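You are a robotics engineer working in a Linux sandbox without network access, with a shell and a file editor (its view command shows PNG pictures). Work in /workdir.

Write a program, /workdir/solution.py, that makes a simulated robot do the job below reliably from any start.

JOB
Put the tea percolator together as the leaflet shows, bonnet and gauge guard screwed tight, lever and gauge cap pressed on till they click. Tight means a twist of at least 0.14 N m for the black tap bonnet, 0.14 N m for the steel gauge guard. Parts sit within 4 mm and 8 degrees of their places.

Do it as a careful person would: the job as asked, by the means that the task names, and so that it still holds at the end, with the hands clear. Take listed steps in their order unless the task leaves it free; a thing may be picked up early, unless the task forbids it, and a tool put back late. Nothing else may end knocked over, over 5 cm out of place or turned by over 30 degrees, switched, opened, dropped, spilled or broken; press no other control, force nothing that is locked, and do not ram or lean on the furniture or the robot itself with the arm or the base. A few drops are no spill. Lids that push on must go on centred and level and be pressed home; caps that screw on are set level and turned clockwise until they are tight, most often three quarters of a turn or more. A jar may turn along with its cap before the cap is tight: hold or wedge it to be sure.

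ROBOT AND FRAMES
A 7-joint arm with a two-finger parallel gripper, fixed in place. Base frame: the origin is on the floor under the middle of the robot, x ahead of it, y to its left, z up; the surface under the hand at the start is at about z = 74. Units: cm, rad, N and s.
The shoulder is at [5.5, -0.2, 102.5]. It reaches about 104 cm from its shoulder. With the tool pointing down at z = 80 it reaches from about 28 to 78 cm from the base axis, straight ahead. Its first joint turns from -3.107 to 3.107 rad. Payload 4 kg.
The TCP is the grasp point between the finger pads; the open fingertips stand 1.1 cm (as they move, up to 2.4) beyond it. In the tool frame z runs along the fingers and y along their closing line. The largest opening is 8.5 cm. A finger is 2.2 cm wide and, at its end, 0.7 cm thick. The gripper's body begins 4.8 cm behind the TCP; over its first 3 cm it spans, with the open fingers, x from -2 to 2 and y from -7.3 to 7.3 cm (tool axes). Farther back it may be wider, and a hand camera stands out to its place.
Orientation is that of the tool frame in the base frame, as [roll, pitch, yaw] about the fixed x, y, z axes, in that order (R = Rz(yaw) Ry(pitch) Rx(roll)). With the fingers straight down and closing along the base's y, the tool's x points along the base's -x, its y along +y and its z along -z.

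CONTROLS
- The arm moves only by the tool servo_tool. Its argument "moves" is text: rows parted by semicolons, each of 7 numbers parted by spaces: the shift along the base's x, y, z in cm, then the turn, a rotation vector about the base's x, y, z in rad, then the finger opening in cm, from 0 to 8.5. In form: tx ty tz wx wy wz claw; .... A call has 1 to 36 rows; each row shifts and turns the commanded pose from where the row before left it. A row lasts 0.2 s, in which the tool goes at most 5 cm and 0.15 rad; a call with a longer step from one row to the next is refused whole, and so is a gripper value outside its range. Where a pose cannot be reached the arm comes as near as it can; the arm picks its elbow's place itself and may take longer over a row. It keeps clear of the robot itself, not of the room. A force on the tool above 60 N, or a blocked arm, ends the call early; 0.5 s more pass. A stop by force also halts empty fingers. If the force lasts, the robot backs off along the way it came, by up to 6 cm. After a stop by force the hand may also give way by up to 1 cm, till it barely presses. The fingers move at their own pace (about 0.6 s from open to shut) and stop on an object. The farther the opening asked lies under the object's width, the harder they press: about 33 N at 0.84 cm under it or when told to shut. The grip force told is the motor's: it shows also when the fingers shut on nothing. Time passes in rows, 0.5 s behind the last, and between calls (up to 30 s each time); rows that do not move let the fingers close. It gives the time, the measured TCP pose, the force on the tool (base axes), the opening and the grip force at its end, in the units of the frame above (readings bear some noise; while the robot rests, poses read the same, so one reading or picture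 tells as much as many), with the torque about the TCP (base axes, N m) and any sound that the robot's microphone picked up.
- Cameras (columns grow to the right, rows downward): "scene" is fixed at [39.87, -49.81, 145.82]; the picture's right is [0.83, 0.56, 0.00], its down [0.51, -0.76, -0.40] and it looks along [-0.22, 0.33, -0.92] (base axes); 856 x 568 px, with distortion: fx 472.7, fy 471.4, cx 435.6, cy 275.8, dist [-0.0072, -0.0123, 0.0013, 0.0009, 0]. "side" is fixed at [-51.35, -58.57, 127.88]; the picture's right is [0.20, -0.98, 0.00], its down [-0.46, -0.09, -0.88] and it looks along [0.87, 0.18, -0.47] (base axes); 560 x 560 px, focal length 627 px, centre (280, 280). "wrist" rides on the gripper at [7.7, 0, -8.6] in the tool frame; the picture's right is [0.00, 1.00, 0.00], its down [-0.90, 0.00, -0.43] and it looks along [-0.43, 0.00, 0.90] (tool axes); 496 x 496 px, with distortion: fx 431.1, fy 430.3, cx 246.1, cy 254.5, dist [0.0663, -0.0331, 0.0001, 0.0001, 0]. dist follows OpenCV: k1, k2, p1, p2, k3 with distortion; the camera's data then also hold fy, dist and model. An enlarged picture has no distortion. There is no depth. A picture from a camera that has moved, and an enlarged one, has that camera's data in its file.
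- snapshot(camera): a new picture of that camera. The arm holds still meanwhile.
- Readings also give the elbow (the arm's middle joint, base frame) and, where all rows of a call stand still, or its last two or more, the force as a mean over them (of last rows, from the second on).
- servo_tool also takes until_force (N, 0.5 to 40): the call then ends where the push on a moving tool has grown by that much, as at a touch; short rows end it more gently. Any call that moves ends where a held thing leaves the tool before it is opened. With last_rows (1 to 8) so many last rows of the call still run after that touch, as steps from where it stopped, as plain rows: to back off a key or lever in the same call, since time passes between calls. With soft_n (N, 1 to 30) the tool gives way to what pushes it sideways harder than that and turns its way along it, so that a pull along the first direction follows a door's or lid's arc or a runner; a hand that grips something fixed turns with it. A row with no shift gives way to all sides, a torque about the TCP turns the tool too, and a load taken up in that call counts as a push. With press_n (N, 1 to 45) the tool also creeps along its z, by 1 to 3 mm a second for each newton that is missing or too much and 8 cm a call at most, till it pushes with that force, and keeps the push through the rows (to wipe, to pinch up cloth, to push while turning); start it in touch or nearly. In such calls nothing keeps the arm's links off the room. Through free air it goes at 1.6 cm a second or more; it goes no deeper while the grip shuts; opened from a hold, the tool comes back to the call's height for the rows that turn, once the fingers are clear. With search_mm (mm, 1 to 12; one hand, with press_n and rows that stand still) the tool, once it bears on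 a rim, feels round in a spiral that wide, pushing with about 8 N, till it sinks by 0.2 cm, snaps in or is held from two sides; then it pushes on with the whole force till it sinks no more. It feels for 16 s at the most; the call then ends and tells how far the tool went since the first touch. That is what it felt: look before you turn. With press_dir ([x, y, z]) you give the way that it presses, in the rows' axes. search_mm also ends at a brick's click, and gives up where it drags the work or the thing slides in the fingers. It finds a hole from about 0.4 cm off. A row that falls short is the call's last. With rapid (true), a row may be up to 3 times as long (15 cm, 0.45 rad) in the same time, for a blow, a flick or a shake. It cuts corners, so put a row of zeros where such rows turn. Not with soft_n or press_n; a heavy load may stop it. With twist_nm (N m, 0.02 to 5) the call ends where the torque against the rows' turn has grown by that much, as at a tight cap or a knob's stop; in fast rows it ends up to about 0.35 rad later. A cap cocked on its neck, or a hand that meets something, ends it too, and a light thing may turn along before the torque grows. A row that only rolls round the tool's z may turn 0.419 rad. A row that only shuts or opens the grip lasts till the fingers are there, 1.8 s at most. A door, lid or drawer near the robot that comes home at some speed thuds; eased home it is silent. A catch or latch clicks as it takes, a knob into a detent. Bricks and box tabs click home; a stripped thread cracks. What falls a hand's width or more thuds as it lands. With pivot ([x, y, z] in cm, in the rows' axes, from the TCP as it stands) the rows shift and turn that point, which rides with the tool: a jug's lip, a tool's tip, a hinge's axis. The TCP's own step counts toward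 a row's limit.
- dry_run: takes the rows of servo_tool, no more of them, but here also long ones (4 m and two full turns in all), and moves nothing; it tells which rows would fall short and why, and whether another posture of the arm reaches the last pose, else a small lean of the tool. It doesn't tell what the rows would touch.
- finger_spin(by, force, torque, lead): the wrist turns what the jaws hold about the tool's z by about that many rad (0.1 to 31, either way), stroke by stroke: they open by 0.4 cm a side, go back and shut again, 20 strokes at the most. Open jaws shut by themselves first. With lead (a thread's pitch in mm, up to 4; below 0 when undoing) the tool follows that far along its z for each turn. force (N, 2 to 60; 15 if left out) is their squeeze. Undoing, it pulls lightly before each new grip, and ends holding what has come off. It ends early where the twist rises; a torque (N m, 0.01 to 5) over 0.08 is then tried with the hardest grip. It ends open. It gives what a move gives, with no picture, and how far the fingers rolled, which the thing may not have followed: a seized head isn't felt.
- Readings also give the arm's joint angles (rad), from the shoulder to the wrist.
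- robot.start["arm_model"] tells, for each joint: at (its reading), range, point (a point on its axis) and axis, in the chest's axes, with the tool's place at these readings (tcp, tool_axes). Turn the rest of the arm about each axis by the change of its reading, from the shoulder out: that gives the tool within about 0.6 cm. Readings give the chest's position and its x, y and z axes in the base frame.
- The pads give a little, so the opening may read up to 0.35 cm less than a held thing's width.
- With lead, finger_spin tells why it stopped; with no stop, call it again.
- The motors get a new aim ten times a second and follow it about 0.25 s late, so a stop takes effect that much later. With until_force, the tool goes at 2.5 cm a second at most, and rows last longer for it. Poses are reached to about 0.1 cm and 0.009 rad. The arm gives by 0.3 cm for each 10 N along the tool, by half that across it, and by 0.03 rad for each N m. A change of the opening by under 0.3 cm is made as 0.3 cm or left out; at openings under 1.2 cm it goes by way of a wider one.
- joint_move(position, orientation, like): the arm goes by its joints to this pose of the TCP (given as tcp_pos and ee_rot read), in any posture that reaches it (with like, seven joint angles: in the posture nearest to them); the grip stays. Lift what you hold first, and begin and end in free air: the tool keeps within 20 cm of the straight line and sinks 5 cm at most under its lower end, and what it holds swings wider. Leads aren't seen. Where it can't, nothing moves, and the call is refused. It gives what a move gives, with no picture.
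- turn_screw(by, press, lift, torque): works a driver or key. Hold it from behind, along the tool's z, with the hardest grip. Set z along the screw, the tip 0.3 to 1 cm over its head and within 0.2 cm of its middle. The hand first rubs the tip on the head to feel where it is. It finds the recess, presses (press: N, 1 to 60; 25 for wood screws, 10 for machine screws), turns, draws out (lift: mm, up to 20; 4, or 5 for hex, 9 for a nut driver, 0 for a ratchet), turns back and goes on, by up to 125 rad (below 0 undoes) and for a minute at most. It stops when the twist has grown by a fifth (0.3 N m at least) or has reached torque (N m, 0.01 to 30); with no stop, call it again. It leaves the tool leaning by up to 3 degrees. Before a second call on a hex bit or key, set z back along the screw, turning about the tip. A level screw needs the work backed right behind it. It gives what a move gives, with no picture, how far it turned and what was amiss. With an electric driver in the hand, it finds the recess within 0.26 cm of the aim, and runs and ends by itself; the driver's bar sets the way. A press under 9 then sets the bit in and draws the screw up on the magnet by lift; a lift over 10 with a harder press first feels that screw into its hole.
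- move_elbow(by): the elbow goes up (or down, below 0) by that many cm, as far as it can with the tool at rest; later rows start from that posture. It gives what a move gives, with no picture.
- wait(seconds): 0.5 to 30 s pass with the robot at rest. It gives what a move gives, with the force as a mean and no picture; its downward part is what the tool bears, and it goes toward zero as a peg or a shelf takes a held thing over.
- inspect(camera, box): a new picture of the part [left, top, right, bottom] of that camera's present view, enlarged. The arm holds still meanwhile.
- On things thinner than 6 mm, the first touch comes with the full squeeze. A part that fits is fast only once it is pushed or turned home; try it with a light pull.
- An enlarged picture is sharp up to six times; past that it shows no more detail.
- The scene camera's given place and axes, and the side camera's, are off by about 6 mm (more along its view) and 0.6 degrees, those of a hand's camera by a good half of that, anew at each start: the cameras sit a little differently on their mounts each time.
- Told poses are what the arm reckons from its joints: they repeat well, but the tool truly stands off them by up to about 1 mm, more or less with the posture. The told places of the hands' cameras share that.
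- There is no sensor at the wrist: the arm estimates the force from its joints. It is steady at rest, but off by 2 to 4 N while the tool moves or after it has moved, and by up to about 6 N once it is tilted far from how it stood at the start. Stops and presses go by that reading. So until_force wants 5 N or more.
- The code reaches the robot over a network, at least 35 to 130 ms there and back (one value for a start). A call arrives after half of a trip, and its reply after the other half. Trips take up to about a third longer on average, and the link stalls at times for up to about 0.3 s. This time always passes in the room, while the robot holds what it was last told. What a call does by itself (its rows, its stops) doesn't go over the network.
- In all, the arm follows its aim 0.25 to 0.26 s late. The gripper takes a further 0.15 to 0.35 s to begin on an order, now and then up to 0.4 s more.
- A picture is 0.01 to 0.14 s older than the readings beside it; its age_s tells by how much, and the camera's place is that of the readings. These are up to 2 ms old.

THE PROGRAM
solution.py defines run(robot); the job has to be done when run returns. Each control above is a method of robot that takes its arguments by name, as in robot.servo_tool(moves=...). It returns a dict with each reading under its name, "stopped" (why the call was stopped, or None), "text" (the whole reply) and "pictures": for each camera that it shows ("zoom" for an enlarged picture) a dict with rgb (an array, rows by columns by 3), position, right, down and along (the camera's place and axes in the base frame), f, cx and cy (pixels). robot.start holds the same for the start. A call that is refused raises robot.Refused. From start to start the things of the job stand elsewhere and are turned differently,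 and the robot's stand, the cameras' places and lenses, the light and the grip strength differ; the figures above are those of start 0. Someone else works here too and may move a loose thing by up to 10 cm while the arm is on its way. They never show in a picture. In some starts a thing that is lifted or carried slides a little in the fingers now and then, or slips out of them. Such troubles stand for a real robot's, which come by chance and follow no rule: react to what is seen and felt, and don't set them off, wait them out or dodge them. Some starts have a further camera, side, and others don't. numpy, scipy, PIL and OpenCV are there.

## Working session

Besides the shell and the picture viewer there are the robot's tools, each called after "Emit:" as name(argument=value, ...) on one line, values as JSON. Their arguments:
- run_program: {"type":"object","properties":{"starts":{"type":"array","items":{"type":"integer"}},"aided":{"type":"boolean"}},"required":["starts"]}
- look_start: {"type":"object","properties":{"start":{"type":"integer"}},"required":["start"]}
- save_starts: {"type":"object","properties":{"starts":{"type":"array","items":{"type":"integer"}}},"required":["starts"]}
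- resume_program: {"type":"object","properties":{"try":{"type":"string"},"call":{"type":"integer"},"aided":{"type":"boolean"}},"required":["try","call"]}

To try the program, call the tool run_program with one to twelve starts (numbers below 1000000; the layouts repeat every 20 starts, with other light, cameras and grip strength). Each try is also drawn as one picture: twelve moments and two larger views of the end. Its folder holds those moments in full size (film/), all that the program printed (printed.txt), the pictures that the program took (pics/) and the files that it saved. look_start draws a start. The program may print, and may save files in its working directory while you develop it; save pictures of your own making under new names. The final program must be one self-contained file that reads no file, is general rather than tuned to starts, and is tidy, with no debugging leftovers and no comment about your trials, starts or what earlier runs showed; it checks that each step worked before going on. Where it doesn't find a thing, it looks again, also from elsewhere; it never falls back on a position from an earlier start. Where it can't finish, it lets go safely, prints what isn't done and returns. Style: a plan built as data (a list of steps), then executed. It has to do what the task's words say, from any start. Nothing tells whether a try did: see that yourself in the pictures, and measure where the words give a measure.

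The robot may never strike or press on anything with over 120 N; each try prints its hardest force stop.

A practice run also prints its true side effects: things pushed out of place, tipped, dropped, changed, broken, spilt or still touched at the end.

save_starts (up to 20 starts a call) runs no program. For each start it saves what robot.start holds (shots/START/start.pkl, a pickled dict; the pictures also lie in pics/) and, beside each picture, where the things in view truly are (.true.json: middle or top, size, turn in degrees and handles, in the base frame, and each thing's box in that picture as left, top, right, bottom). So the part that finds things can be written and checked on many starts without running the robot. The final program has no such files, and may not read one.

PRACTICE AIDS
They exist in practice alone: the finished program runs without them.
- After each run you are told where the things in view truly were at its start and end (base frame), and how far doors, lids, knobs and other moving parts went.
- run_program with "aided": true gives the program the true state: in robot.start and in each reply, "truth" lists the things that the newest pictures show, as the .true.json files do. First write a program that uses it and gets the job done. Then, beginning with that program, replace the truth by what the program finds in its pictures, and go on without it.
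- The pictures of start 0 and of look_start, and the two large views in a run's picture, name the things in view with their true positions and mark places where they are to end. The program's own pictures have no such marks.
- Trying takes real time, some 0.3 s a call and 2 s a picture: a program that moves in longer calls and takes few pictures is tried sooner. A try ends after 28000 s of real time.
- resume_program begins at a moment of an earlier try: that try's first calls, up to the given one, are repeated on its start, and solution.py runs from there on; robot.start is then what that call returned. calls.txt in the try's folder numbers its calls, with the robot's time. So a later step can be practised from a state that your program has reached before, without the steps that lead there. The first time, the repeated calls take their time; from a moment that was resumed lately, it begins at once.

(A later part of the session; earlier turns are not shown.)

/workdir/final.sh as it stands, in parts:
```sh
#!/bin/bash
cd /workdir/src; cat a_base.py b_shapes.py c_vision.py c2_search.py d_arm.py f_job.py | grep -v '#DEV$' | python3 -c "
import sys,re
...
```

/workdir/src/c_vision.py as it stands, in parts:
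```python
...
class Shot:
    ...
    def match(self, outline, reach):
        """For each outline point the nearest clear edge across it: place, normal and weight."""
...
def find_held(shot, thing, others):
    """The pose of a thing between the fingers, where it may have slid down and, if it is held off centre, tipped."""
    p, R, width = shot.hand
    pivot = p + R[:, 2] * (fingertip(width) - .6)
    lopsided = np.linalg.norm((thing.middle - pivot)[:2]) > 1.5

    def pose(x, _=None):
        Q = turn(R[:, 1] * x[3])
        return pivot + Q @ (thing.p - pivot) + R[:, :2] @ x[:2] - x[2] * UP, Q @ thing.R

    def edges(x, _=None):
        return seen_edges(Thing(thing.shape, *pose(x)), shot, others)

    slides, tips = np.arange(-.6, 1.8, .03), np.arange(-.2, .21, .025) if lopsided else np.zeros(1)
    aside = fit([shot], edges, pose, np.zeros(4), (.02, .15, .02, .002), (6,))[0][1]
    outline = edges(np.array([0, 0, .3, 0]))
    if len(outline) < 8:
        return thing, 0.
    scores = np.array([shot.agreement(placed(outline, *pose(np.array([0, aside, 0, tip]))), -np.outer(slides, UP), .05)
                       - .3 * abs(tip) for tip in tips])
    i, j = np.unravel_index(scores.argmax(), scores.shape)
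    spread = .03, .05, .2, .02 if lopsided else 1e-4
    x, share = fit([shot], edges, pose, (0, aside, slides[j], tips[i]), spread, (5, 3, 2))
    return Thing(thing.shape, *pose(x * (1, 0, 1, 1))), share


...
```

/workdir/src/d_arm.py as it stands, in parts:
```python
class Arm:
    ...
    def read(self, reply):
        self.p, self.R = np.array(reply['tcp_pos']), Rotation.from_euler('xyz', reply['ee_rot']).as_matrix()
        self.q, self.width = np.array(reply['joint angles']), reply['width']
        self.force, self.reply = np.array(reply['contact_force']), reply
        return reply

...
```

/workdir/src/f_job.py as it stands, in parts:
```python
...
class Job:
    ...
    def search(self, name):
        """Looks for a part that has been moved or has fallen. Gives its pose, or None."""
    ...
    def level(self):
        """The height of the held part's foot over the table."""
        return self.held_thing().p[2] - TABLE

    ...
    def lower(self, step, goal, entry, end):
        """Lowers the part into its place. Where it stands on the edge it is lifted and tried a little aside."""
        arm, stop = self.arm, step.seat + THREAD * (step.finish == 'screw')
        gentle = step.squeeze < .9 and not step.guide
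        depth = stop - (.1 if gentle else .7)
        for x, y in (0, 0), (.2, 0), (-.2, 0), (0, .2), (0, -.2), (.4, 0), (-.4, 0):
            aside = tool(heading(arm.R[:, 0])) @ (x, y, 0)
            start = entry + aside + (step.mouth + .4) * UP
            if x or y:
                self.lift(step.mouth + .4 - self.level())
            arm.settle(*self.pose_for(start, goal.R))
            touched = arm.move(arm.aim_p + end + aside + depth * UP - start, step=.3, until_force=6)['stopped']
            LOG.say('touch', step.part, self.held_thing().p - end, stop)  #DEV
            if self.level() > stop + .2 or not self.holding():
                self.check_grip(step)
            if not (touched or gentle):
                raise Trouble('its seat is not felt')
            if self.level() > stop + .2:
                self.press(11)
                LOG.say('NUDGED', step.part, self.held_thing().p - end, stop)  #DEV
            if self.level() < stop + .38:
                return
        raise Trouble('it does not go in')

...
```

```bash
cd /workdir/runs/040_start124; awk '/^STEP lever 0/{f=1} /^STEP lever 1/{f=0} f' log.txt | grep -E "^(guide|bias|choose|examine|in hand|touch|NUDGED|pressed|TROUBLE)" | cut -c1-170 | head -22; echo; awk '/^STEP lever 5/{f=1} /^STEP seal/{f=0} f' log.txt | grep -E "^(guide|bias|in hand|touch|NUDGED|pressed|TROUBLE)" | cut -c1-170 | head; ls o21*held*; grep -h "^touch lever" ../040*/log.txt ../038*/log.txt | awk '{print $(NF-1)}' | tr '\n' ' '
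```

```text
guide plunger [ 26.492 -35.147  84.997] [ 0.087  0.164 -0.   ] 0.706
guide plunger [ 26.461 -35.221  84.995] [ 0.055  0.09  -0.003] 0.729
bias lever [-0.038  0.014  0.001] [-0.038  0.014  0.001] mean [ 26.476 -35.184  84.996] [ 26.476 -35.184  84.996] true [ 26.425 -34.999]
choose lever 0.503 [-0.    -0.611  5.84 ] 0.98 (-132, 24) (-133, 24) 1.152 0.735
examine lever [ 22.192 -75.716  74.401] [ 0.138 -0.106  0.001] 137.335 0.417 1 err [0.09 0.08 0.  ] tilt 0
examine lever [ 22.181 -75.738  74.498] [-0.011 -0.023  0.097] 137.462 0.444 1 err [0.08 0.06 0.1 ] tilt 0
in hand lever [ 0.163 -0.    -0.268] 0.0 0.585 true offset [0.124 0.068 0.088] 0 w 1.0 26.5
touch lever [ 0.099  0.105 14.46 ] 14.0
in hand lever [ 0.011  0.    -0.019] 0.0 0.569 true offset [-0.025 -0.022  0.382] 0 w 1.0 26.6
NUDGED lever [ 0.109  0.095 14.45 ] 14.0
touch lever [-0.045 -0.08  14.457] 14.0
in hand lever [ 0.016  0.    -0.024] 0.0 0.549 true offset [-0.051 -0.064  0.367] 0 w 1.0 26.8
NUDGED lever [-0.029 -0.091 14.449] 14.0
touch lever [ 0.12   0.082 16.835] 14.0
in hand lever [ 0.01  -0.    -0.018] 0.0 0.578 true offset [-0.13  -0.013  0.309] 1 w 1.0 26.4
NUDGED lever [ 0.092  0.098 14.445] 14.0
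touch lever [ 0.007  0.12  14.473] 14.0
in hand lever [ 0.012 -0.    -0.019] 0.001 0.531 true offset [-0.07   0.025  0.377] 1 w 1.0 26.9
NUDGED lever [-0.007  0.11  14.462] 14.0
touch lever [ 0.041  0.012 14.473] 14.0
in hand lever [ 0.011  0.    -0.019] 0.001 0.573 true offset [-0.117  0.02   0.357] 1 w 1.0 27.2
NUDGED lever [ 0.057 -0.002 14.461] 14.0

guide plunger [ 26.579 -34.949  84.981] [ 0.338  0.228 -0.001] 0.74
guide plunger [ 26.541 -35.048  84.981] [ 0.3    0.129 -0.002] 0.597
bias lever [-0.049  0.02   0.   ] [-0.049  0.02   0.   ] mean [ 26.56  -34.999  84.981] [ 26.56  -34.999  84.981] true [ 26.525 -34.995]
in hand lever [ 0.084 -0.    -0.069] 0.0 0.658 true offset [ 0.11  -0.02   0.014] 0 w 1.0 26.4
touch lever [-0.007  0.016 14.101] 14.0
pressed lever [ 26.563 -34.953  14.011] ['heard: snap']
o216_held.jpg
o219_held.jpg
14.146] ] 14.457] 16.835] 14.473] 14.473] 16.892] 14.473] 14.481] 14.486] 16.896] ] 16.878] 16.896] 16.902] 14.456] ] ] 16.848] ] 14.457] 16.894] 14.464] ] 14.496] 14.509] 14.496] 16.126] ] 14.446] 14.484] 14.448] ] 14.445] 14.814] 16.855] 14.101] 14.122] 14.123] 14.093] 14.139] 14.123] 14.135] 13.957] 14.138] 14.143] 14.141] 14.384] 14.114] 14.109] 14.209] 14.133] ] 14.115] ] 
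```

```bash
cd /workdir/runs; python3 - <<'E'
import cv2,numpy as np,glob
fs=['040_start124/o216_held.jpg','040_start124/z216.jpg']
import re
for d in ('040_start127',):
    n=None
    for l in open(d+'/log.txt'):
        m=re.match(r'\s+#(\d+)',l)
        if m: n=int(m[1])
        if l.startswith('in hand lever'): fs.append(f'{d}/o{n+1:03d}_held.jpg'); break
ims=[cv2.imread(f) for f in fs]
ims[1]=(255*(ims[1]/255)**.7).astype(np.uint8)
cv2.imwrite('/workdir/pics/m.png',np.hstack([cv2.resize(i,(496,496)) for i in ims])); print(fs)
E
python3 - <<'E'
import glob,re,numpy as np
from collections import defaultdict
D=defaultdict(list)
for f in sorted(glob.glob('/workdir/runs/03[389]*/log.txt')+glob.glob('/workdir/runs/040*/log.txt')):
    prev=None
    for l in open(f):
        if l.startswith('STEP'): prev=None
        m=re.match(r'in hand (.*?) \[(.*?)\] (\S+) (\S+) true offset \[(.*?)\] (\d+)',l)
        if m:
            if prev is None and int(m[6])<10: D[m[1]].append((np.array(m[2].split(),float),np.array(m[5].split(),float),float(m[4])))
            prev=1
for n,A in D.items():
    e=np.array([a[0] for a in A]); t=np.array([a[1] for a in A]); d=e-t
    print('%-9s n=%d dz err %.2f sd %.2f [%.2f %.2f]  dx err %.2f sd %.2f | true z<-.15: %s | true z>.2: %s'%(n,len(A),d[:,2].mean(),d[:,2].std(),d[:,2].min(),d[:,2].max(),d[:,0].mean(),d[:,0].std(),np.round(t[t[:,2]<-.15,2],2),np.round(t[t[:,2]>.2,2],2)))
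E
```

```text
['040_start124/o216_held.jpg', '040_start124/z216.jpg', '040_start127/o213_held.jpg']
drip pan  n=39 dz err 0.06 sd 0.06 [-0.05 0.22]  dx err -0.07 sd 0.08 | true z<-.15: [] | true z>.2: [0.33]
valve cup n=32 dz err 0.01 sd 0.04 [-0.08 0.10]  dx err -0.03 sd 0.05 | true z<-.15: [] | true z>.2: []
plunger   n=32 dz err 0.05 sd 0.07 [-0.16 0.20]  dx err -0.07 sd 0.06 | true z<-.15: [-0.16] | true z>.2: []
bonnet    n=32 dz err 0.05 sd 0.05 [-0.07 0.13]  dx err 0.01 sd 0.05 | true z<-.15: [-0.16 -0.18 -0.19 -0.15 -0.15 -0.17 -0.2  -0.15 -0.18 -0.16 -0.16 -0.23
 -0.18] | true z>.2: []
lever     n=37 dz err 0.00 sd 0.16 [-0.36 0.23]  dx err -0.05 sd 0.08 | true z<-.15: [] | true z>.2: [0.41]
seal      n=30 dz err 0.07 sd 0.07 [-0.06 0.31]  dx err -0.06 sd 0.05 | true z<-.15: [-0.16 -0.18 -0.2  -0.18 -0.22] | true z>.2: []
guard     n=31 dz err 0.02 sd 0.06 [-0.12 0.12]  dx err -0.00 sd 0.13 | true z<-.15: [] | true z>.2: []
tube      n=30 dz err -0.00 sd 0.05 [-0.09 0.09]  dx err -0.07 sd 0.09 | true z<-.15: [-0.17] | true z>.2: [0.36]
cap       n=30 dz err -0.02 sd 0.05 [-0.09 0.08]  dx err -0.00 sd 0.05 | true z<-.15: [-0.37 -0.36] | true z>.2: []
stem      n=30 dz err -0.02 sd 0.10 [-0.43 0.20]  dx err -0.02 sd 0.08 | true z<-.15: [] | true z>.2: [0.46 0.29 1.47]
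basket    n=29 dz err 0.14 sd 0.05 [0.03 0.25]  dx err 0.01 sd 0.05 | true z<-.15: [-0.29] | true z>.2: []
cover     n=29 dz err -0.00 sd 0.06 [-0.12 0.14]  dx err -0.03 sd 0.06 | true z<-.15: [] | true z>.2: [0.42 0.26 0.76 0.28]
lid       n=29 dz err -0.04 sd 0.05 [-0.15 0.07]  dx err -0.00 sd 0.05 | true z<-.15: [] | true z>.2: [0.38]
```

View /workdir/pics/m.png

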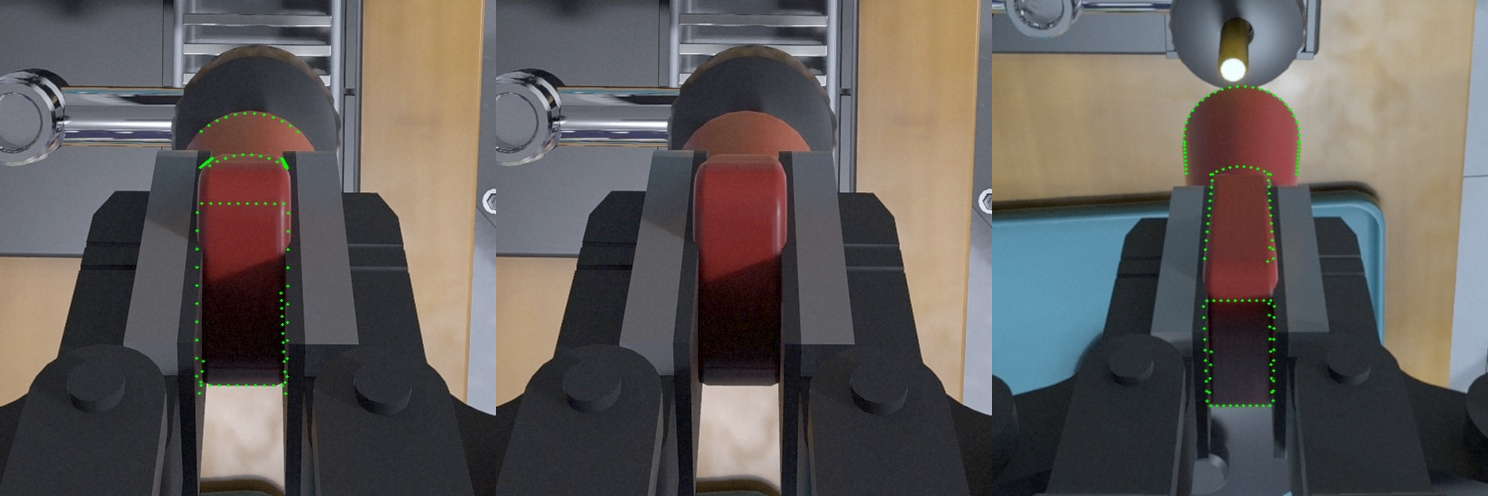

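```bash
cd /workdir/src; python3 - <<'E'
def sub(f, a, b):
    s=open(f).read(); assert s.count(a)==1,(f,a,s.count(a)); open(f,'w').write(s.replace(a,b))
f='f_job.py'
sub(f,"            if self.level() < stop + .38:\n","            if self.level() < stop + (.9 if step.finish == 'click' else .38):\n")
f='c_vision.py'
sub(f,"np.arange(-.6, 1.8, .03)","np.arange(-.6, 2.2, .03)")
sub(f,"                       - .3 * abs(tip) for tip in tips])","                       - .3 * abs(tip) - .02 * np.abs(slides) for tip in tips])")
E
cd ../runs; python3 - <<'E'
import glob,re,numpy as np
for f in sorted(glob.glob('040*/log.txt')):
    part=None; S={}
    for l in open(f):
        if l.startswith('STEP'): part=l.split()[1]
        if l.startswith('stroke'): w=l.split(); S.setdefault(part,[]).append((round(float(w[2]),2),float(w[3])))
        if l.startswith('hard'): S.setdefault('hard',[]).append(re.search(r'\[(.*?)\]',l)[1])
    b=S['bonnet']; g=S['guard']
    print(f[9:12],'B',len(b),[t for t,n in b[-4:]],b[-1][1],'| G',len(g),g[-1][1],'hard',S['hard'])
E
grep -h "crack" 0*/log.txt | head -3; grep -h "^touch" 038*/log.txt 039*/log.txt 040*/log.txt | sed 's/drip pan/pan/; s/valve cup/cup/; s/[][]/ /g' | awk '{d=$5-$6; n[$2]++; a[$2]=a[$2]" "sprintf("%.2f",d)} END{for(k in n) print k, a[k]}' | python3 -c "
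import sys,numpy as np
for l in sys.stdin:
    w=l.split(); d=np.array(w[1:],float)
    if w[0]!='lever': print(w[0],len(d),'median',np.median(d),'min',d.min(),'over .2:',np.sort(d[d>.2]))"
```

```text
103 B 11 [0.28, 0.04, 0.4, 0.4] 3.133 | G 11 3.186 hard ['0.19, 0.23, 0.18, 0.4', '0.27, 0.4, 0.4, 0.4']
124 B 10 [0.35, 0.17, 0.4, 0.4] 3.057 | G 11 3.19 hard ['0.4, 0.4, 0.4, 0.4']
127 B 10 [0.14, 0.4, 0.4, 0.4] 3.012 | G 11 3.168 hard ['0.4, 0.4, 0.4, 0.4']
129 B 9 [-0.01, 0.35, 0.4, 0.4] 3.044 | G 12 3.204 hard ['0.4, 0.4, 0.4, 0.4']
134 B 9 [0.21, 0.24, 0.4, 0.4] 3.004 | G 9 3.024 hard ['0.4, 0.4, 0.4, 0.4']
135 B 9 [0.15, 0.24, 0.4, 0.4] 3.029 | G 11 3.189 hard ['0.32, 0.4, 0.22, 0.4']
136 B 10 [0.27, 0.4, 0.16, 0.4] 3.12 | G 11 3.189 hard ['0.4, 0.4, 0.4, 0.4']
137 B 9 [0.17, 0.21, 0.4, 0.4] 3.008 | G 11 3.16 hard ['0.4, 0.4, 0.4, 0.4']
85/ B 10 [0.13, 0.4, 0.4, 0.4] 3.009 | G 10 3.023 hard ['0.4, 0.4, 0.4, 0.4']
86/ B 9 [0.08, 0.4, 0.4, 0.4] 2.998 | G 10 3.023 hard ['0.4, 0.4, 0.4, 0.4']
pan 28 median 0.0 min -0.08 over .2: []
guard 29 median 0.0 min -0.04 over .2: [0.35 0.38 0.39 0.41 0.44 1.45]
basket 24 median -0.04 min -0.3 over .2: []
cap 25 median 0.11 min -0.05 over .2: [0.68]
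lid 24 median 0.015 min -0.05 over .2: [0.21]
tube 26 median 0.0 min -0.12 over .2: [6.99]
plunger 27 median -0.05 min -0.14 over .2: []
cup 27 median 0.0 min -0.04 over .2: []
seal 26 median -0.025 min -0.12 over .2: [0.21 0.28 0.31 0.32 0.39]
cover 24 median -0.005 min -0.07 over .2: [0.23]
stem 25 median 0.0 min -0.14 over .2: []
bonnet 27 median 0.02 min -0.07 over .2: [0.29]
```

```bash
cd /workdir; ls; ls src; cat build.sh final.sh; wc -l src/*.py solution.py
```

```text
__pycache__
build.sh
dev
final.sh
pics
runs
shots
solution.py
src
start0
a_base.py
b_shapes.py
c2_search.py
c_vision.py
d_arm.py
e_common.py
e_cup.py
e_data.py
e_drop.py
e_exp1.py
e_exp2.py
e_exp3.py
e_exp4.py
e_exp5.py
e_exp6.py
e_exp7.py
e_hook.py
e_views.py
f_job.py
z_log.py
#!/bin/bash
cd /workdir/src; cat a_base.py z_log.py b_shapes.py c_vision.py c2_search.py d_arm.py "$@" > ../solution.py; python3 -m py_compile ../solution.py
#!/bin/bash
cd /workdir/src; cat a_base.py b_shapes.py c_vision.py c2_search.py d_arm.py f_job.py | grep -v '#DEV$' | python3 -c "
import sys,re
s=sys.stdin.read().rstrip()+'\n'
s=re.sub(r'\n{4,}','\n\n\n',s)
s=re.sub(r'(?<!\n)\n\n(?=(class |def |@dataclass))','\n\n\n',s)
print(s,end='')" > ${1:-../solution.py}; python3 -m py_compile ${1:-../solution.py}
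    82 src/a_base.py
   234 src/b_shapes.py
    90 src/c2_search.py
   273 src/c_vision.py
   196 src/d_arm.py
    39 src/e_common.py
    24 src/e_cup.py
    53 src/e_data.py
    28 src/e_drop.py
    47 src/e_exp1.py
     8 src/e_exp2.py
    13 src/e_exp3.py
    22 src/e_exp4.py
    14 src/e_exp5.py
    22 src/e_exp6.py
    28 src/e_exp7.py
    28 src/e_hook.py
    12 src/e_views.py
   812 src/f_job.py
    73 src/z_log.py
  1760 solution.py
  3858 total
```

```bash
cd /workdir; ./final.sh; wc -l solution.py; sed -n 1,420p solution.py
```

```text
1649 solution.py
"""Puts the tea percolator together in the order of its leaflet. Units: cm, rad, N."""
from copy import copy
from dataclasses import dataclass, field
from functools import cached_property
from itertools import product

import cv2
import numpy as np
from scipy.optimize import least_squares
from scipy.spatial.transform import Rotation

UP = np.array([0., 0., 1.])


class Trouble(Exception):
    """Something did not go as it should; the step may be tried again."""


class Stuck(Exception):
    """A step cannot be finished."""


def ranked(scored):
    return sorted(scored, key=lambda item: -item[0])


def best(scored):
    return ranked(scored)[0]


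def turn(vector):
    return Rotation.from_rotvec(vector).as_matrix()


def turn_between(start, end):
    return Rotation.from_matrix(end @ start.T).as_rotvec()


def wrap(angle):
    return (angle + np.pi) % (2 * np.pi) - np.pi


def heading(vector):
    return np.arctan2(vector[1], vector[0])


def tool(azimuth, lean=0.):
    """Fingers down, the hand camera on the side `azimuth`, the hand leaning to that side."""
    return turn(azimuth * UP) @ turn([0, lean, 0]) @ np.diag([1., -1, -1])


# An outline is an array of edge points, each with the edge's direction.


def line(a, b, n=12):
    a, b = np.array(a, float), np.array(b, float)
    along = (np.arange(n)[:, None] + .5) / n
    return np.hstack([a + along * (b - a), np.tile((b - a) / np.linalg.norm(b - a), (n, 1))])


def circle(r, z, n=48):
    t = (np.arange(n) + .5) / n * 2 * np.pi
    return np.stack([r * np.cos(t), r * np.sin(t), z + 0 * t, -np.sin(t), np.cos(t), 0 * t], 1)


def polygon(corners, n=12):
    return np.vstack([line(a, b, n) for a, b in zip(corners, corners[1:] + corners[:1])])


def rectangle(x, y, z, n=12):
    return polygon([(x, y, z), (-x, y, z), (-x, -y, z), (x, -y, z)], n)


def placed(outline, p, R=np.eye(3)):
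    return np.hstack([outline[:, :3] @ R.T + p, outline[:, 3:] @ R.T])


def sight_lines(points, eye):
    """Points on the way from each point to the eye."""
    ray = eye - points
    ray /= np.linalg.norm(ray, axis=1, keepdims=True)
    return points[:, None] + ray[:, None] * np.geomspace(.06, 16, 48)[:, None]


@dataclass
class Shape:
    """A turned part, as (radius, height) from its foot up, with further rings and edges on it."""
    profile: list
    rings: list = ()
    edges: np.ndarray = field(default_factory=lambda: np.zeros((0, 6)))
    tint: tuple = (.31, .36)        # the shares of red and of blue in its colour
    round: bool = True
    reversible: bool = False

    @property
    def height(self):
        return max(self.profile[-1][1], self.edges[:, 2].max(initial=0))

    @property
    def radius(self):
        return max(max(r for r, _ in self.profile), np.hypot(*self.edges[:, :2].T).max(initial=0))

    @property
    def reach(self):
        return np.hypot(self.radius, self.height / 2)

    @property
    def squat(self):
        """Whether it is too wide to fall over."""
        return self.radius > self.height

    def radius_at(self, height):
        r, z = np.array(self.profile).T
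        return np.interp(height, z + 1e-4 * np.arange(len(z)), r, 0, 0)

    def holds(self, points):
        return np.hypot(points[..., 0], points[..., 1]) < self.radius_at(points[..., 2]) - .012

    def all_edges(self, eye):
        edges = [circle(r, z) for r, z in [*self.profile, *self.rings]] + [self.edges]
        for (r0, z0), (r1, z1) in zip(self.profile, self.profile[1:]):
            if z1 - z0 > .5:
                cosine = (r0 + (eye[2] - z0) * (r1 - r0) / (z1 - z0)) / (np.hypot(*eye[:2]) + 1e-6)
                for side in (1, -1) if abs(cosine) < .98 else ():
                    a = heading(eye) + side * np.arccos(cosine)
                    out = np.array([np.cos(a), np.sin(a), 0])
                    edges.append(line(r0 * out + z0 * UP, r1 * out + z1 * UP, int(min(24, 4 + 5 * (z1 - z0)))))
        return np.vstack(edges)

    def outline(self, eye):
        """The edges that show from `eye`, in the shape's own frame."""
        edges = self.all_edges(eye)
        return edges[~self.holds(sight_lines(edges[:, :3], eye)).any(1)]

    def skin(self):
        rings = [circle(r0 + t * (r1 - r0), z0 + t * (z1 - z0), int(12 + 8 * max(r0, r1)))
                 for (r0, z0), (r1, z1) in zip(self.profile, self.profile[1:])
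                 for t in np.linspace(0, 1, 2 + int(np.hypot(r1 - r0, z1 - z0)))]
        return np.vstack(rings + [self.edges])[:, :3]

    def rests(self):
        """The turns in which it may come to rest, each with the height of its middle."""
        def height(R):
            return R[2, 2] * self.height / 2 - (self.skin() @ R[2]).min()

        lying = [min((turn((0, tilt, 0)) @ turn(roll * UP) for tilt in np.radians(range(88, 102))), key=height)
                 for roll in np.arange(1 if self.round else 4) * np.pi / 4]
        turns = [np.eye(3)] if self.squat else [np.eye(3), turn((0, np.pi, 0)), *lying]
        return [(R, height(R)) for R in turns]


class Lever(Shape):
    """A cone with a flat blade on it, whose faces look along x."""

    def holds(self, points):
        x, y, z = np.abs(points[..., 0]), np.abs(points[..., 1]), points[..., 2]
        return super().holds(points) | ((x < .4) & (y < .85 + .1 * (z - 2.7)) & (z > 2.7) & (z < 6.1))


class Pan(Shape):
    """A flat box with slats across it, long along y."""

    def holds(self, points):
        return (np.abs(points - UP) < (2.7, 5.4, .95)).all(-1)

    def outline(self, eye):
        return self.edges


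def blade():
    sides = [line((x, .9 * s, 2.8), (x, 1.25 * s, 5.8), 12) for x in (-.47, .47) for s in (1, -1)]
    return np.vstack(sides + [rectangle(.47, .95, 6.2, 10)])


def pan_rim(x, y, r):
    corner = placed(circle(r, 2, 28)[:7], (x - r, y - r, 0))
    quarter = np.vstack([corner, line((x, 0, 2), (x, y - r, 2), 7), line((0, y, 2), (x - r, y, 2), 6)])
    return np.vstack([quarter * (a, b, 1, a, b, 1) for a in (1, -1) for b in (1, -1)])


SHAPES = {
    'drip pan': Pan([(0, 0), (0, 2)], edges=np.vstack([pan_rim(2.79, 5.49, .8), pan_rim(2.52, 5.22, .55)]),
                    round=False),
    'valve cup': Shape([(.8, 0), (.97, .3), (.97, 3)], [(.79, 3)]),
    'plunger': Shape([(.6, 0), (.6, 2), (.4, 2), (.4, 5.45), (.3, 5.6)], tint=(.44, .19)),
    'bonnet': Shape([(2, 0), (2, 2.16), (1.86, 2.53)], [(.47, 2.75), (1.66, 0)]),
    'lever': Lever([(1.2, 0), (.93, 2.7)], edges=blade(), tint=(.6, .2), round=False),
    'seal': Shape([(.52, 0), (.6, .11), (.61, 1.46), (.5, 1.6)], [(.29, 1.6)], tint=(.54, .16), reversible=True),
    'guard': Shape([(1.5, 0), (1.49, 1.56), (1.05, 1.89), (1.03, 8.94), (.97, 9)], [(.84, 9)], tint=(.27, .4)),
    'tube': Shape([(.6, 0), (.6, 8.5), (.52, 8.6)], [(.39, 8.6)], tint=(.28, .37), reversible=True),
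    'cap': Shape([(1.4, 0), (1.41, 1.24), (1.15, 2.8), (.9, 3.1)], [(1.07, 0)], tint=(.16, .57)),
    'stem': Shape([(2.4, 0), (2.4, .44), (.5, 1.37), (.5, 7.3), (1.1, 7.3), (1.1, 7.5), (.5, 7.5), (.5, 12.58),
                   (.38, 12.8)]),
    'basket': Shape([(4.52, .3), (4.52, 4)], [(4.41, 4), (.9, 4), (.56, 4)]),
    'cover': Shape([(4.7, .4), (4.7, .55), (1.08, .6), (1.08, 2.4), (.9, 2.6)]),
    'lid': Shape([(7.8, 1.16), (1.56, 2.85), (1.6, 4.57), (1.31, 4.9)]),
}
# Plunger and tube stand in a block: its top, and how far apart its holes are.
BLOCK, HOLES = np.vstack([rectangle(5.1, y, 1.8, 16) for y in (.6, 1.8)]), 6.

# The body's frame stands on the table under the pot's axis, its x along the pipe toward the tap.
POT, GAUGE, TAP = 0., 11.65, 17.75
RIM = 22.5


@dataclass
class Thing:
    shape: Shape
    p: np.ndarray
    R: np.ndarray = field(default_factory=lambda: np.eye(3))

    def local(self, points):
        return (points - self.p) @ self.R

    def skin(self):
        return self.shape.skin() @ self.R.T + self.p

    @property
    def middle(self):
        return self.p + self.R[:, 2] * self.shape.height / 2

    @property
    def bottom(self):
        return self.skin()[:, 2].min()

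    @property
    def tilt(self):
        return np.arccos(np.clip(self.R[2, 2], -1, 1))

    def moved(self, shift=0., spin=(0, 0, 0)):
        """The thing shifted, and turned about its middle."""
        R = turn(spin) @ self.R
        return Thing(self.shape, self.middle + shift - R[:, 2] * self.shape.height / 2, R)

    def tipped_to(self, tilt):
        level = np.cross(UP, self.R[:, 2])
        return self.moved(spin=level / (np.linalg.norm(level) + 1e-9) * (tilt - self.tilt))

    def reversals(self):
        """The poses that look much like this one: end for end and, unless it is round, rolled."""
        rolls = [self.moved(spin=roll * self.R[:, 2]) for roll in np.arange(1 if self.shape.round else 4) * np.pi / 4]
        axis = UP if abs(self.R[2, 2]) < .5 else self.R[:, 0]
        return [] if self.shape.squat else rolls + [thing.moved(spin=np.pi * axis) for thing in rolls]


class Body(Shape):
    """The pot with its handles, its pipe and the plate under it."""

    def holds(self, points):
        x, y, z = points[..., 0], points[..., 1], points[..., 2]
        r = np.hypot(x, y)
        return (((r < 7.55) & ((r > 7.1) | (z < 7.9)) & (z < RIM - .2))
                | ((np.hypot(x - TAP, y) < 1.6) & (z > 8.5) & (z < 12.1))
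                | ((np.hypot(y, z - 9.8) < .7) & (x > 7.5) & (x < TAP)))

    def skin(self):
        posts = [Shape([(r, low), (r, high)]).skin() + (x, 0, 0)
                 for x, r, low, high in ((POT, 7.7, 0, RIM), (TAP, 1.7, 7, 12.2), (GAUGE, 1, 8, 11.85))]
        handles = [rectangle(2.6, 10.95, z, 24)[:, :3] for z in (17.5, 19.5)]
        return np.vstack(posts + handles + [self.edges[:, :3]])


def body_edges():
    plate = [line((8, y, .6), (21.2, y, .6), 24) for y in (-6.1, 6.1)] + [line((21.35, -6, .6), (21.35, 6, .6), 24)]
    pipe = [line((GAUGE + 1.1, y, 9.8), (TAP - 1.8, y, 9.8), 10) for y in (-.8, .8)]
    sockets = [placed(circle(r, z, 24), (x, 0, 0))
               for x, r, z in ((TAP, 1.6, 12.2), (TAP, 1.19, 12.2), (GAUGE, 1, 11.85))]
    return np.vstack(plate + pipe + sockets)


BODY = Body([(7.67, RIM - .15)], [(3.3, 8.9), (2.89, 8.9)], body_edges())


def fingertip(width):
    """How far the fingertips stand beyond the TCP."""
    return 2.4 - 5.83 + np.sqrt(5.83 ** 2 - (width / 2 - .55) ** 2)


def hand_boxes(width):
    """The hand as boxes (low corner, high corner) in the tool frame."""
    g, tip, elbow = width / 2, fingertip(width), min(6.1 + .2 * width, 7.4)
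    finger = [((-1.1, g, tip - 3.75), (1.1, g + .68, tip)),
              ((-.75, g, tip - 3.75), (.75, g + 1.35, tip - .65)),
              ((-1.35, g, tip - 5.6), (1.35, g + 3, tip - 3.9)),
              ((-.6, g, tip - 7.5), (.6, (g + 3.6 + elbow) / 2, tip - 5.3)),
              ((-.6, g, -9.3), (.6, elbow, tip - 7.3)),
              ((-2, g, -10.3), (2, max(g + 1.4, 3), tip - 6.1))]
    other = [((x0, -y1, z0), (x1, -y0, z1)) for (x0, y0, z0), (x1, y1, z1) in finger]
    rest = [((-2, -4.4, -10.3), (2, 4.4, -4.8)), ((-3.75, -3.75, -35), (3.75, 3.75, -10.3)),
            ((-5.45, -1.7, -12.1), (-3.2, 1.7, -8.45)), ((6.4, -2.2, -11.7), (9.6, 2.2, -8.5)),
            ((3.7, -1.5, -12.8), (7, 1.5, -10.3)), ((0, -4.5, -16.6), (7.5, 4.5, -14)),
            ((-5.5, -5.5, -38), (5.5, 5.5, -24))]
    return np.array(finger + other + rest)


def room(points, p, R, width):
    """The least distance between the hand and the points."""
    boxes, local = hand_boxes(width), ((points - p) @ R)[:, None]
    outside = np.maximum(boxes[:, 0] - local, local - boxes[:, 1])
    return (np.linalg.norm(np.maximum(outside, 0), axis=2) + np.minimum(outside.max(2), 0)).min(initial=9)


def hand_depths(R, width):
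    """How far below the TCP each of the hand's boxes reaches."""
    return -(hand_boxes(width) * R[2]).min(1).sum(1)


def pad_edges(width):
    gap, root = width / 2 + .017, fingertip(width) - 3.72
    edges = []
    for s in (1, -1):
        edges += [line((x, s * y, root + start), (x, s * y, root + 3), 16)
                  for x, y, start in ((1.1, gap + .154, .1), (1.1, gap + .661, .1), (-1.1, gap, .9))]
        edges += [line((1.1, s * (gap + y), z), (1.1, s * (gap + .61), z), 8)
                  for y, z in ((.05, root + 3.409), (.2, root))]
    return np.vstack(edges)


FINE = 64       # steps per unit in which a picture's slopes are kept


def tones(rgb):
    return np.sqrt(rgb.astype(np.float32) + 8) * 20


def slopes(image, blur):
    smooth = cv2.GaussianBlur(image, (0, 0), blur)
    return cv2.Sobel(smooth, cv2.CV_32F, 1, 0) / 8, cv2.Sobel(smooth, cv2.CV_32F, 0, 1) / 8


def doubled(gx, gy):
    """The slopes of all colours as one vector at twice their angle, so that their sign does not matter."""
    return np.dstack([(gx * gx - gy * gy).sum(2), 2 * (gx * gy).sum(2)])


class Shot:
    """A picture with its camera."""

    def __init__(self, picture, eye=None, axes=None):
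        self.rgb = picture['rgb'].astype(np.uint8)
        if eye is None:
            eye = np.array(picture['position'], float)
            axes = Rotation.from_matrix(np.array([picture[k] for k in ('right', 'down', 'along')]).T).as_matrix()
        self.eye, self.axes = eye, axes
        self.focal = np.array([picture['f'], picture.get('fy', picture['f'])])
        self.centre = np.array([picture['cx'], picture['cy']])
        self.dist = np.array(picture.get('dist', np.zeros(5)), float)
        self.hand = None        # the tool's pose and opening, if the hand camera took it
        self.earlier = None     # an earlier shot from the same point, if there is one

    @cached_property
    def slopes(self):
        return [np.round(slope * FINE).astype(np.int16) for slope in slopes(tones(self.rgb), 1.)]

    def pixels(self, points):
        local = (np.asarray(points) - self.eye) @ self.axes
        xy = local[..., :2] / np.maximum(local[..., 2:], 1e-3)
        if self.dist.any():
            k1, k2, p1, p2, k3 = self.dist
            x, y = xy[..., 0], xy[..., 1]
            r2 = np.minimum(x * x + y * y, 1.5)
            gain = 1 + r2 * (k1 + r2 * (k2 + r2 * k3))
            xy = np.stack([x * gain + 2 * p1 * x * y + p2 * (r2 + 2 * x * x),
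                           y * gain + p1 * (r2 + 2 * y * y) + 2 * p2 * x * y], -1)
        return xy * self.focal + self.centre

    def per_cm(self, point):
        return self.focal[0] / ((point - self.eye) @ self.axes[:, 2])

    def inside(self, uv, margin=3):
        return ((uv > margin) & (uv < np.array(self.rgb.shape[1::-1]) - 1 - margin)).all(-1)

    def sample(self, uv, image=None):
        uv = uv.astype(np.float32)
        return cv2.remap(self.rgb if image is None else image, uv[..., 0], uv[..., 1], cv2.INTER_LINEAR,
                         borderMode=cv2.BORDER_REPLICATE)

    def colours(self, points):
        return self.sample(self.pixels(points)[None])[0]

    def normals(self, outline):
        uv = self.pixels(outline[:, :3])
        tangent = self.pixels(outline[:, :3] + .01 * outline[:, 3:]) - uv
        return uv, tangent[:, ::-1] * (1, -1) / (np.linalg.norm(tangent, axis=1, keepdims=True) + 1e-9)

    def match(self, outline, reach):
        """For each outline point the nearest clear edge across it: place, normal and weight."""
        uv, normal = self.normals(outline)
        steps = np.arange(-reach, reach + .01, .25)
        at = uv[:, None] + steps[:, None] * normal[:, None]
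        gx, gy = (self.sample(at, slope) / FINE for slope in self.slopes)
        strength = np.linalg.norm(gx * normal[:, :1, None] + gy * normal[:, 1:, None], axis=2)
        peak = np.zeros(strength.shape, bool)
        peak[:, 1:-1] = (strength[:, 1:-1] >= strength[:, :-2]) & (strength[:, 1:-1] > strength[:, 2:])
        pick = np.arange(len(uv)), (peak * strength / (strength + 4) * np.exp(-.5 * (steps / reach) ** 2)).argmax(1)
        weight = strength[pick] ** 2 / ((gx[pick] ** 2 + gy[pick] ** 2).sum(1) + 4)
        return at[pick], normal, weight * (peak[pick] & self.inside(uv))

    def agreement(self, outline, offsets, step):
        """How well the outline lies on edges when it is shifted by each of the offsets, which are `step` cm apart."""
        uv, (x, y) = self.pixels(outline[:, :3] + offsets[::7, None]), self.normals(outline)[1].T
        blur = .4 * step * self.per_cm(outline[:, :3].mean(0))
        size = np.array(self.rgb.shape[1::-1])
        low = np.clip(uv.min((0, 1)) - 20, 0, size - 8).astype(int)
        high = np.clip(uv.max((0, 1)) + 20, low + 8, size).astype(int)
        gx, gy = (slope[low[1]:high[1], low[0]:high[0]] / np.float32(FINE) for slope in self.slopes)
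        edges = cv2.GaussianBlur(doubled(gx, gy), (0, 0), blur)
        edges /= np.linalg.norm(edges, axis=2, keepdims=True) + 4 / (1 + blur)
        scores = []
        for part in np.array_split(offsets, len(offsets) // 1000 + 1):
            uv = self.pixels(outline[:, :3] + part[:, None])
            along = (self.sample(uv - low, edges) * np.c_[x * x - y * y, 2 * x * y]).sum(2)
            scores.append((along * self.inside(uv)).mean(1))
        return np.concatenate(scores)

    def unhidden(self, points, others=()):
        """Which points are in the picture and behind neither the fingers nor the other things."""
        way = sight_lines(points, self.eye)
        free = self.inside(self.pixels(points))
        for thing in others:
```

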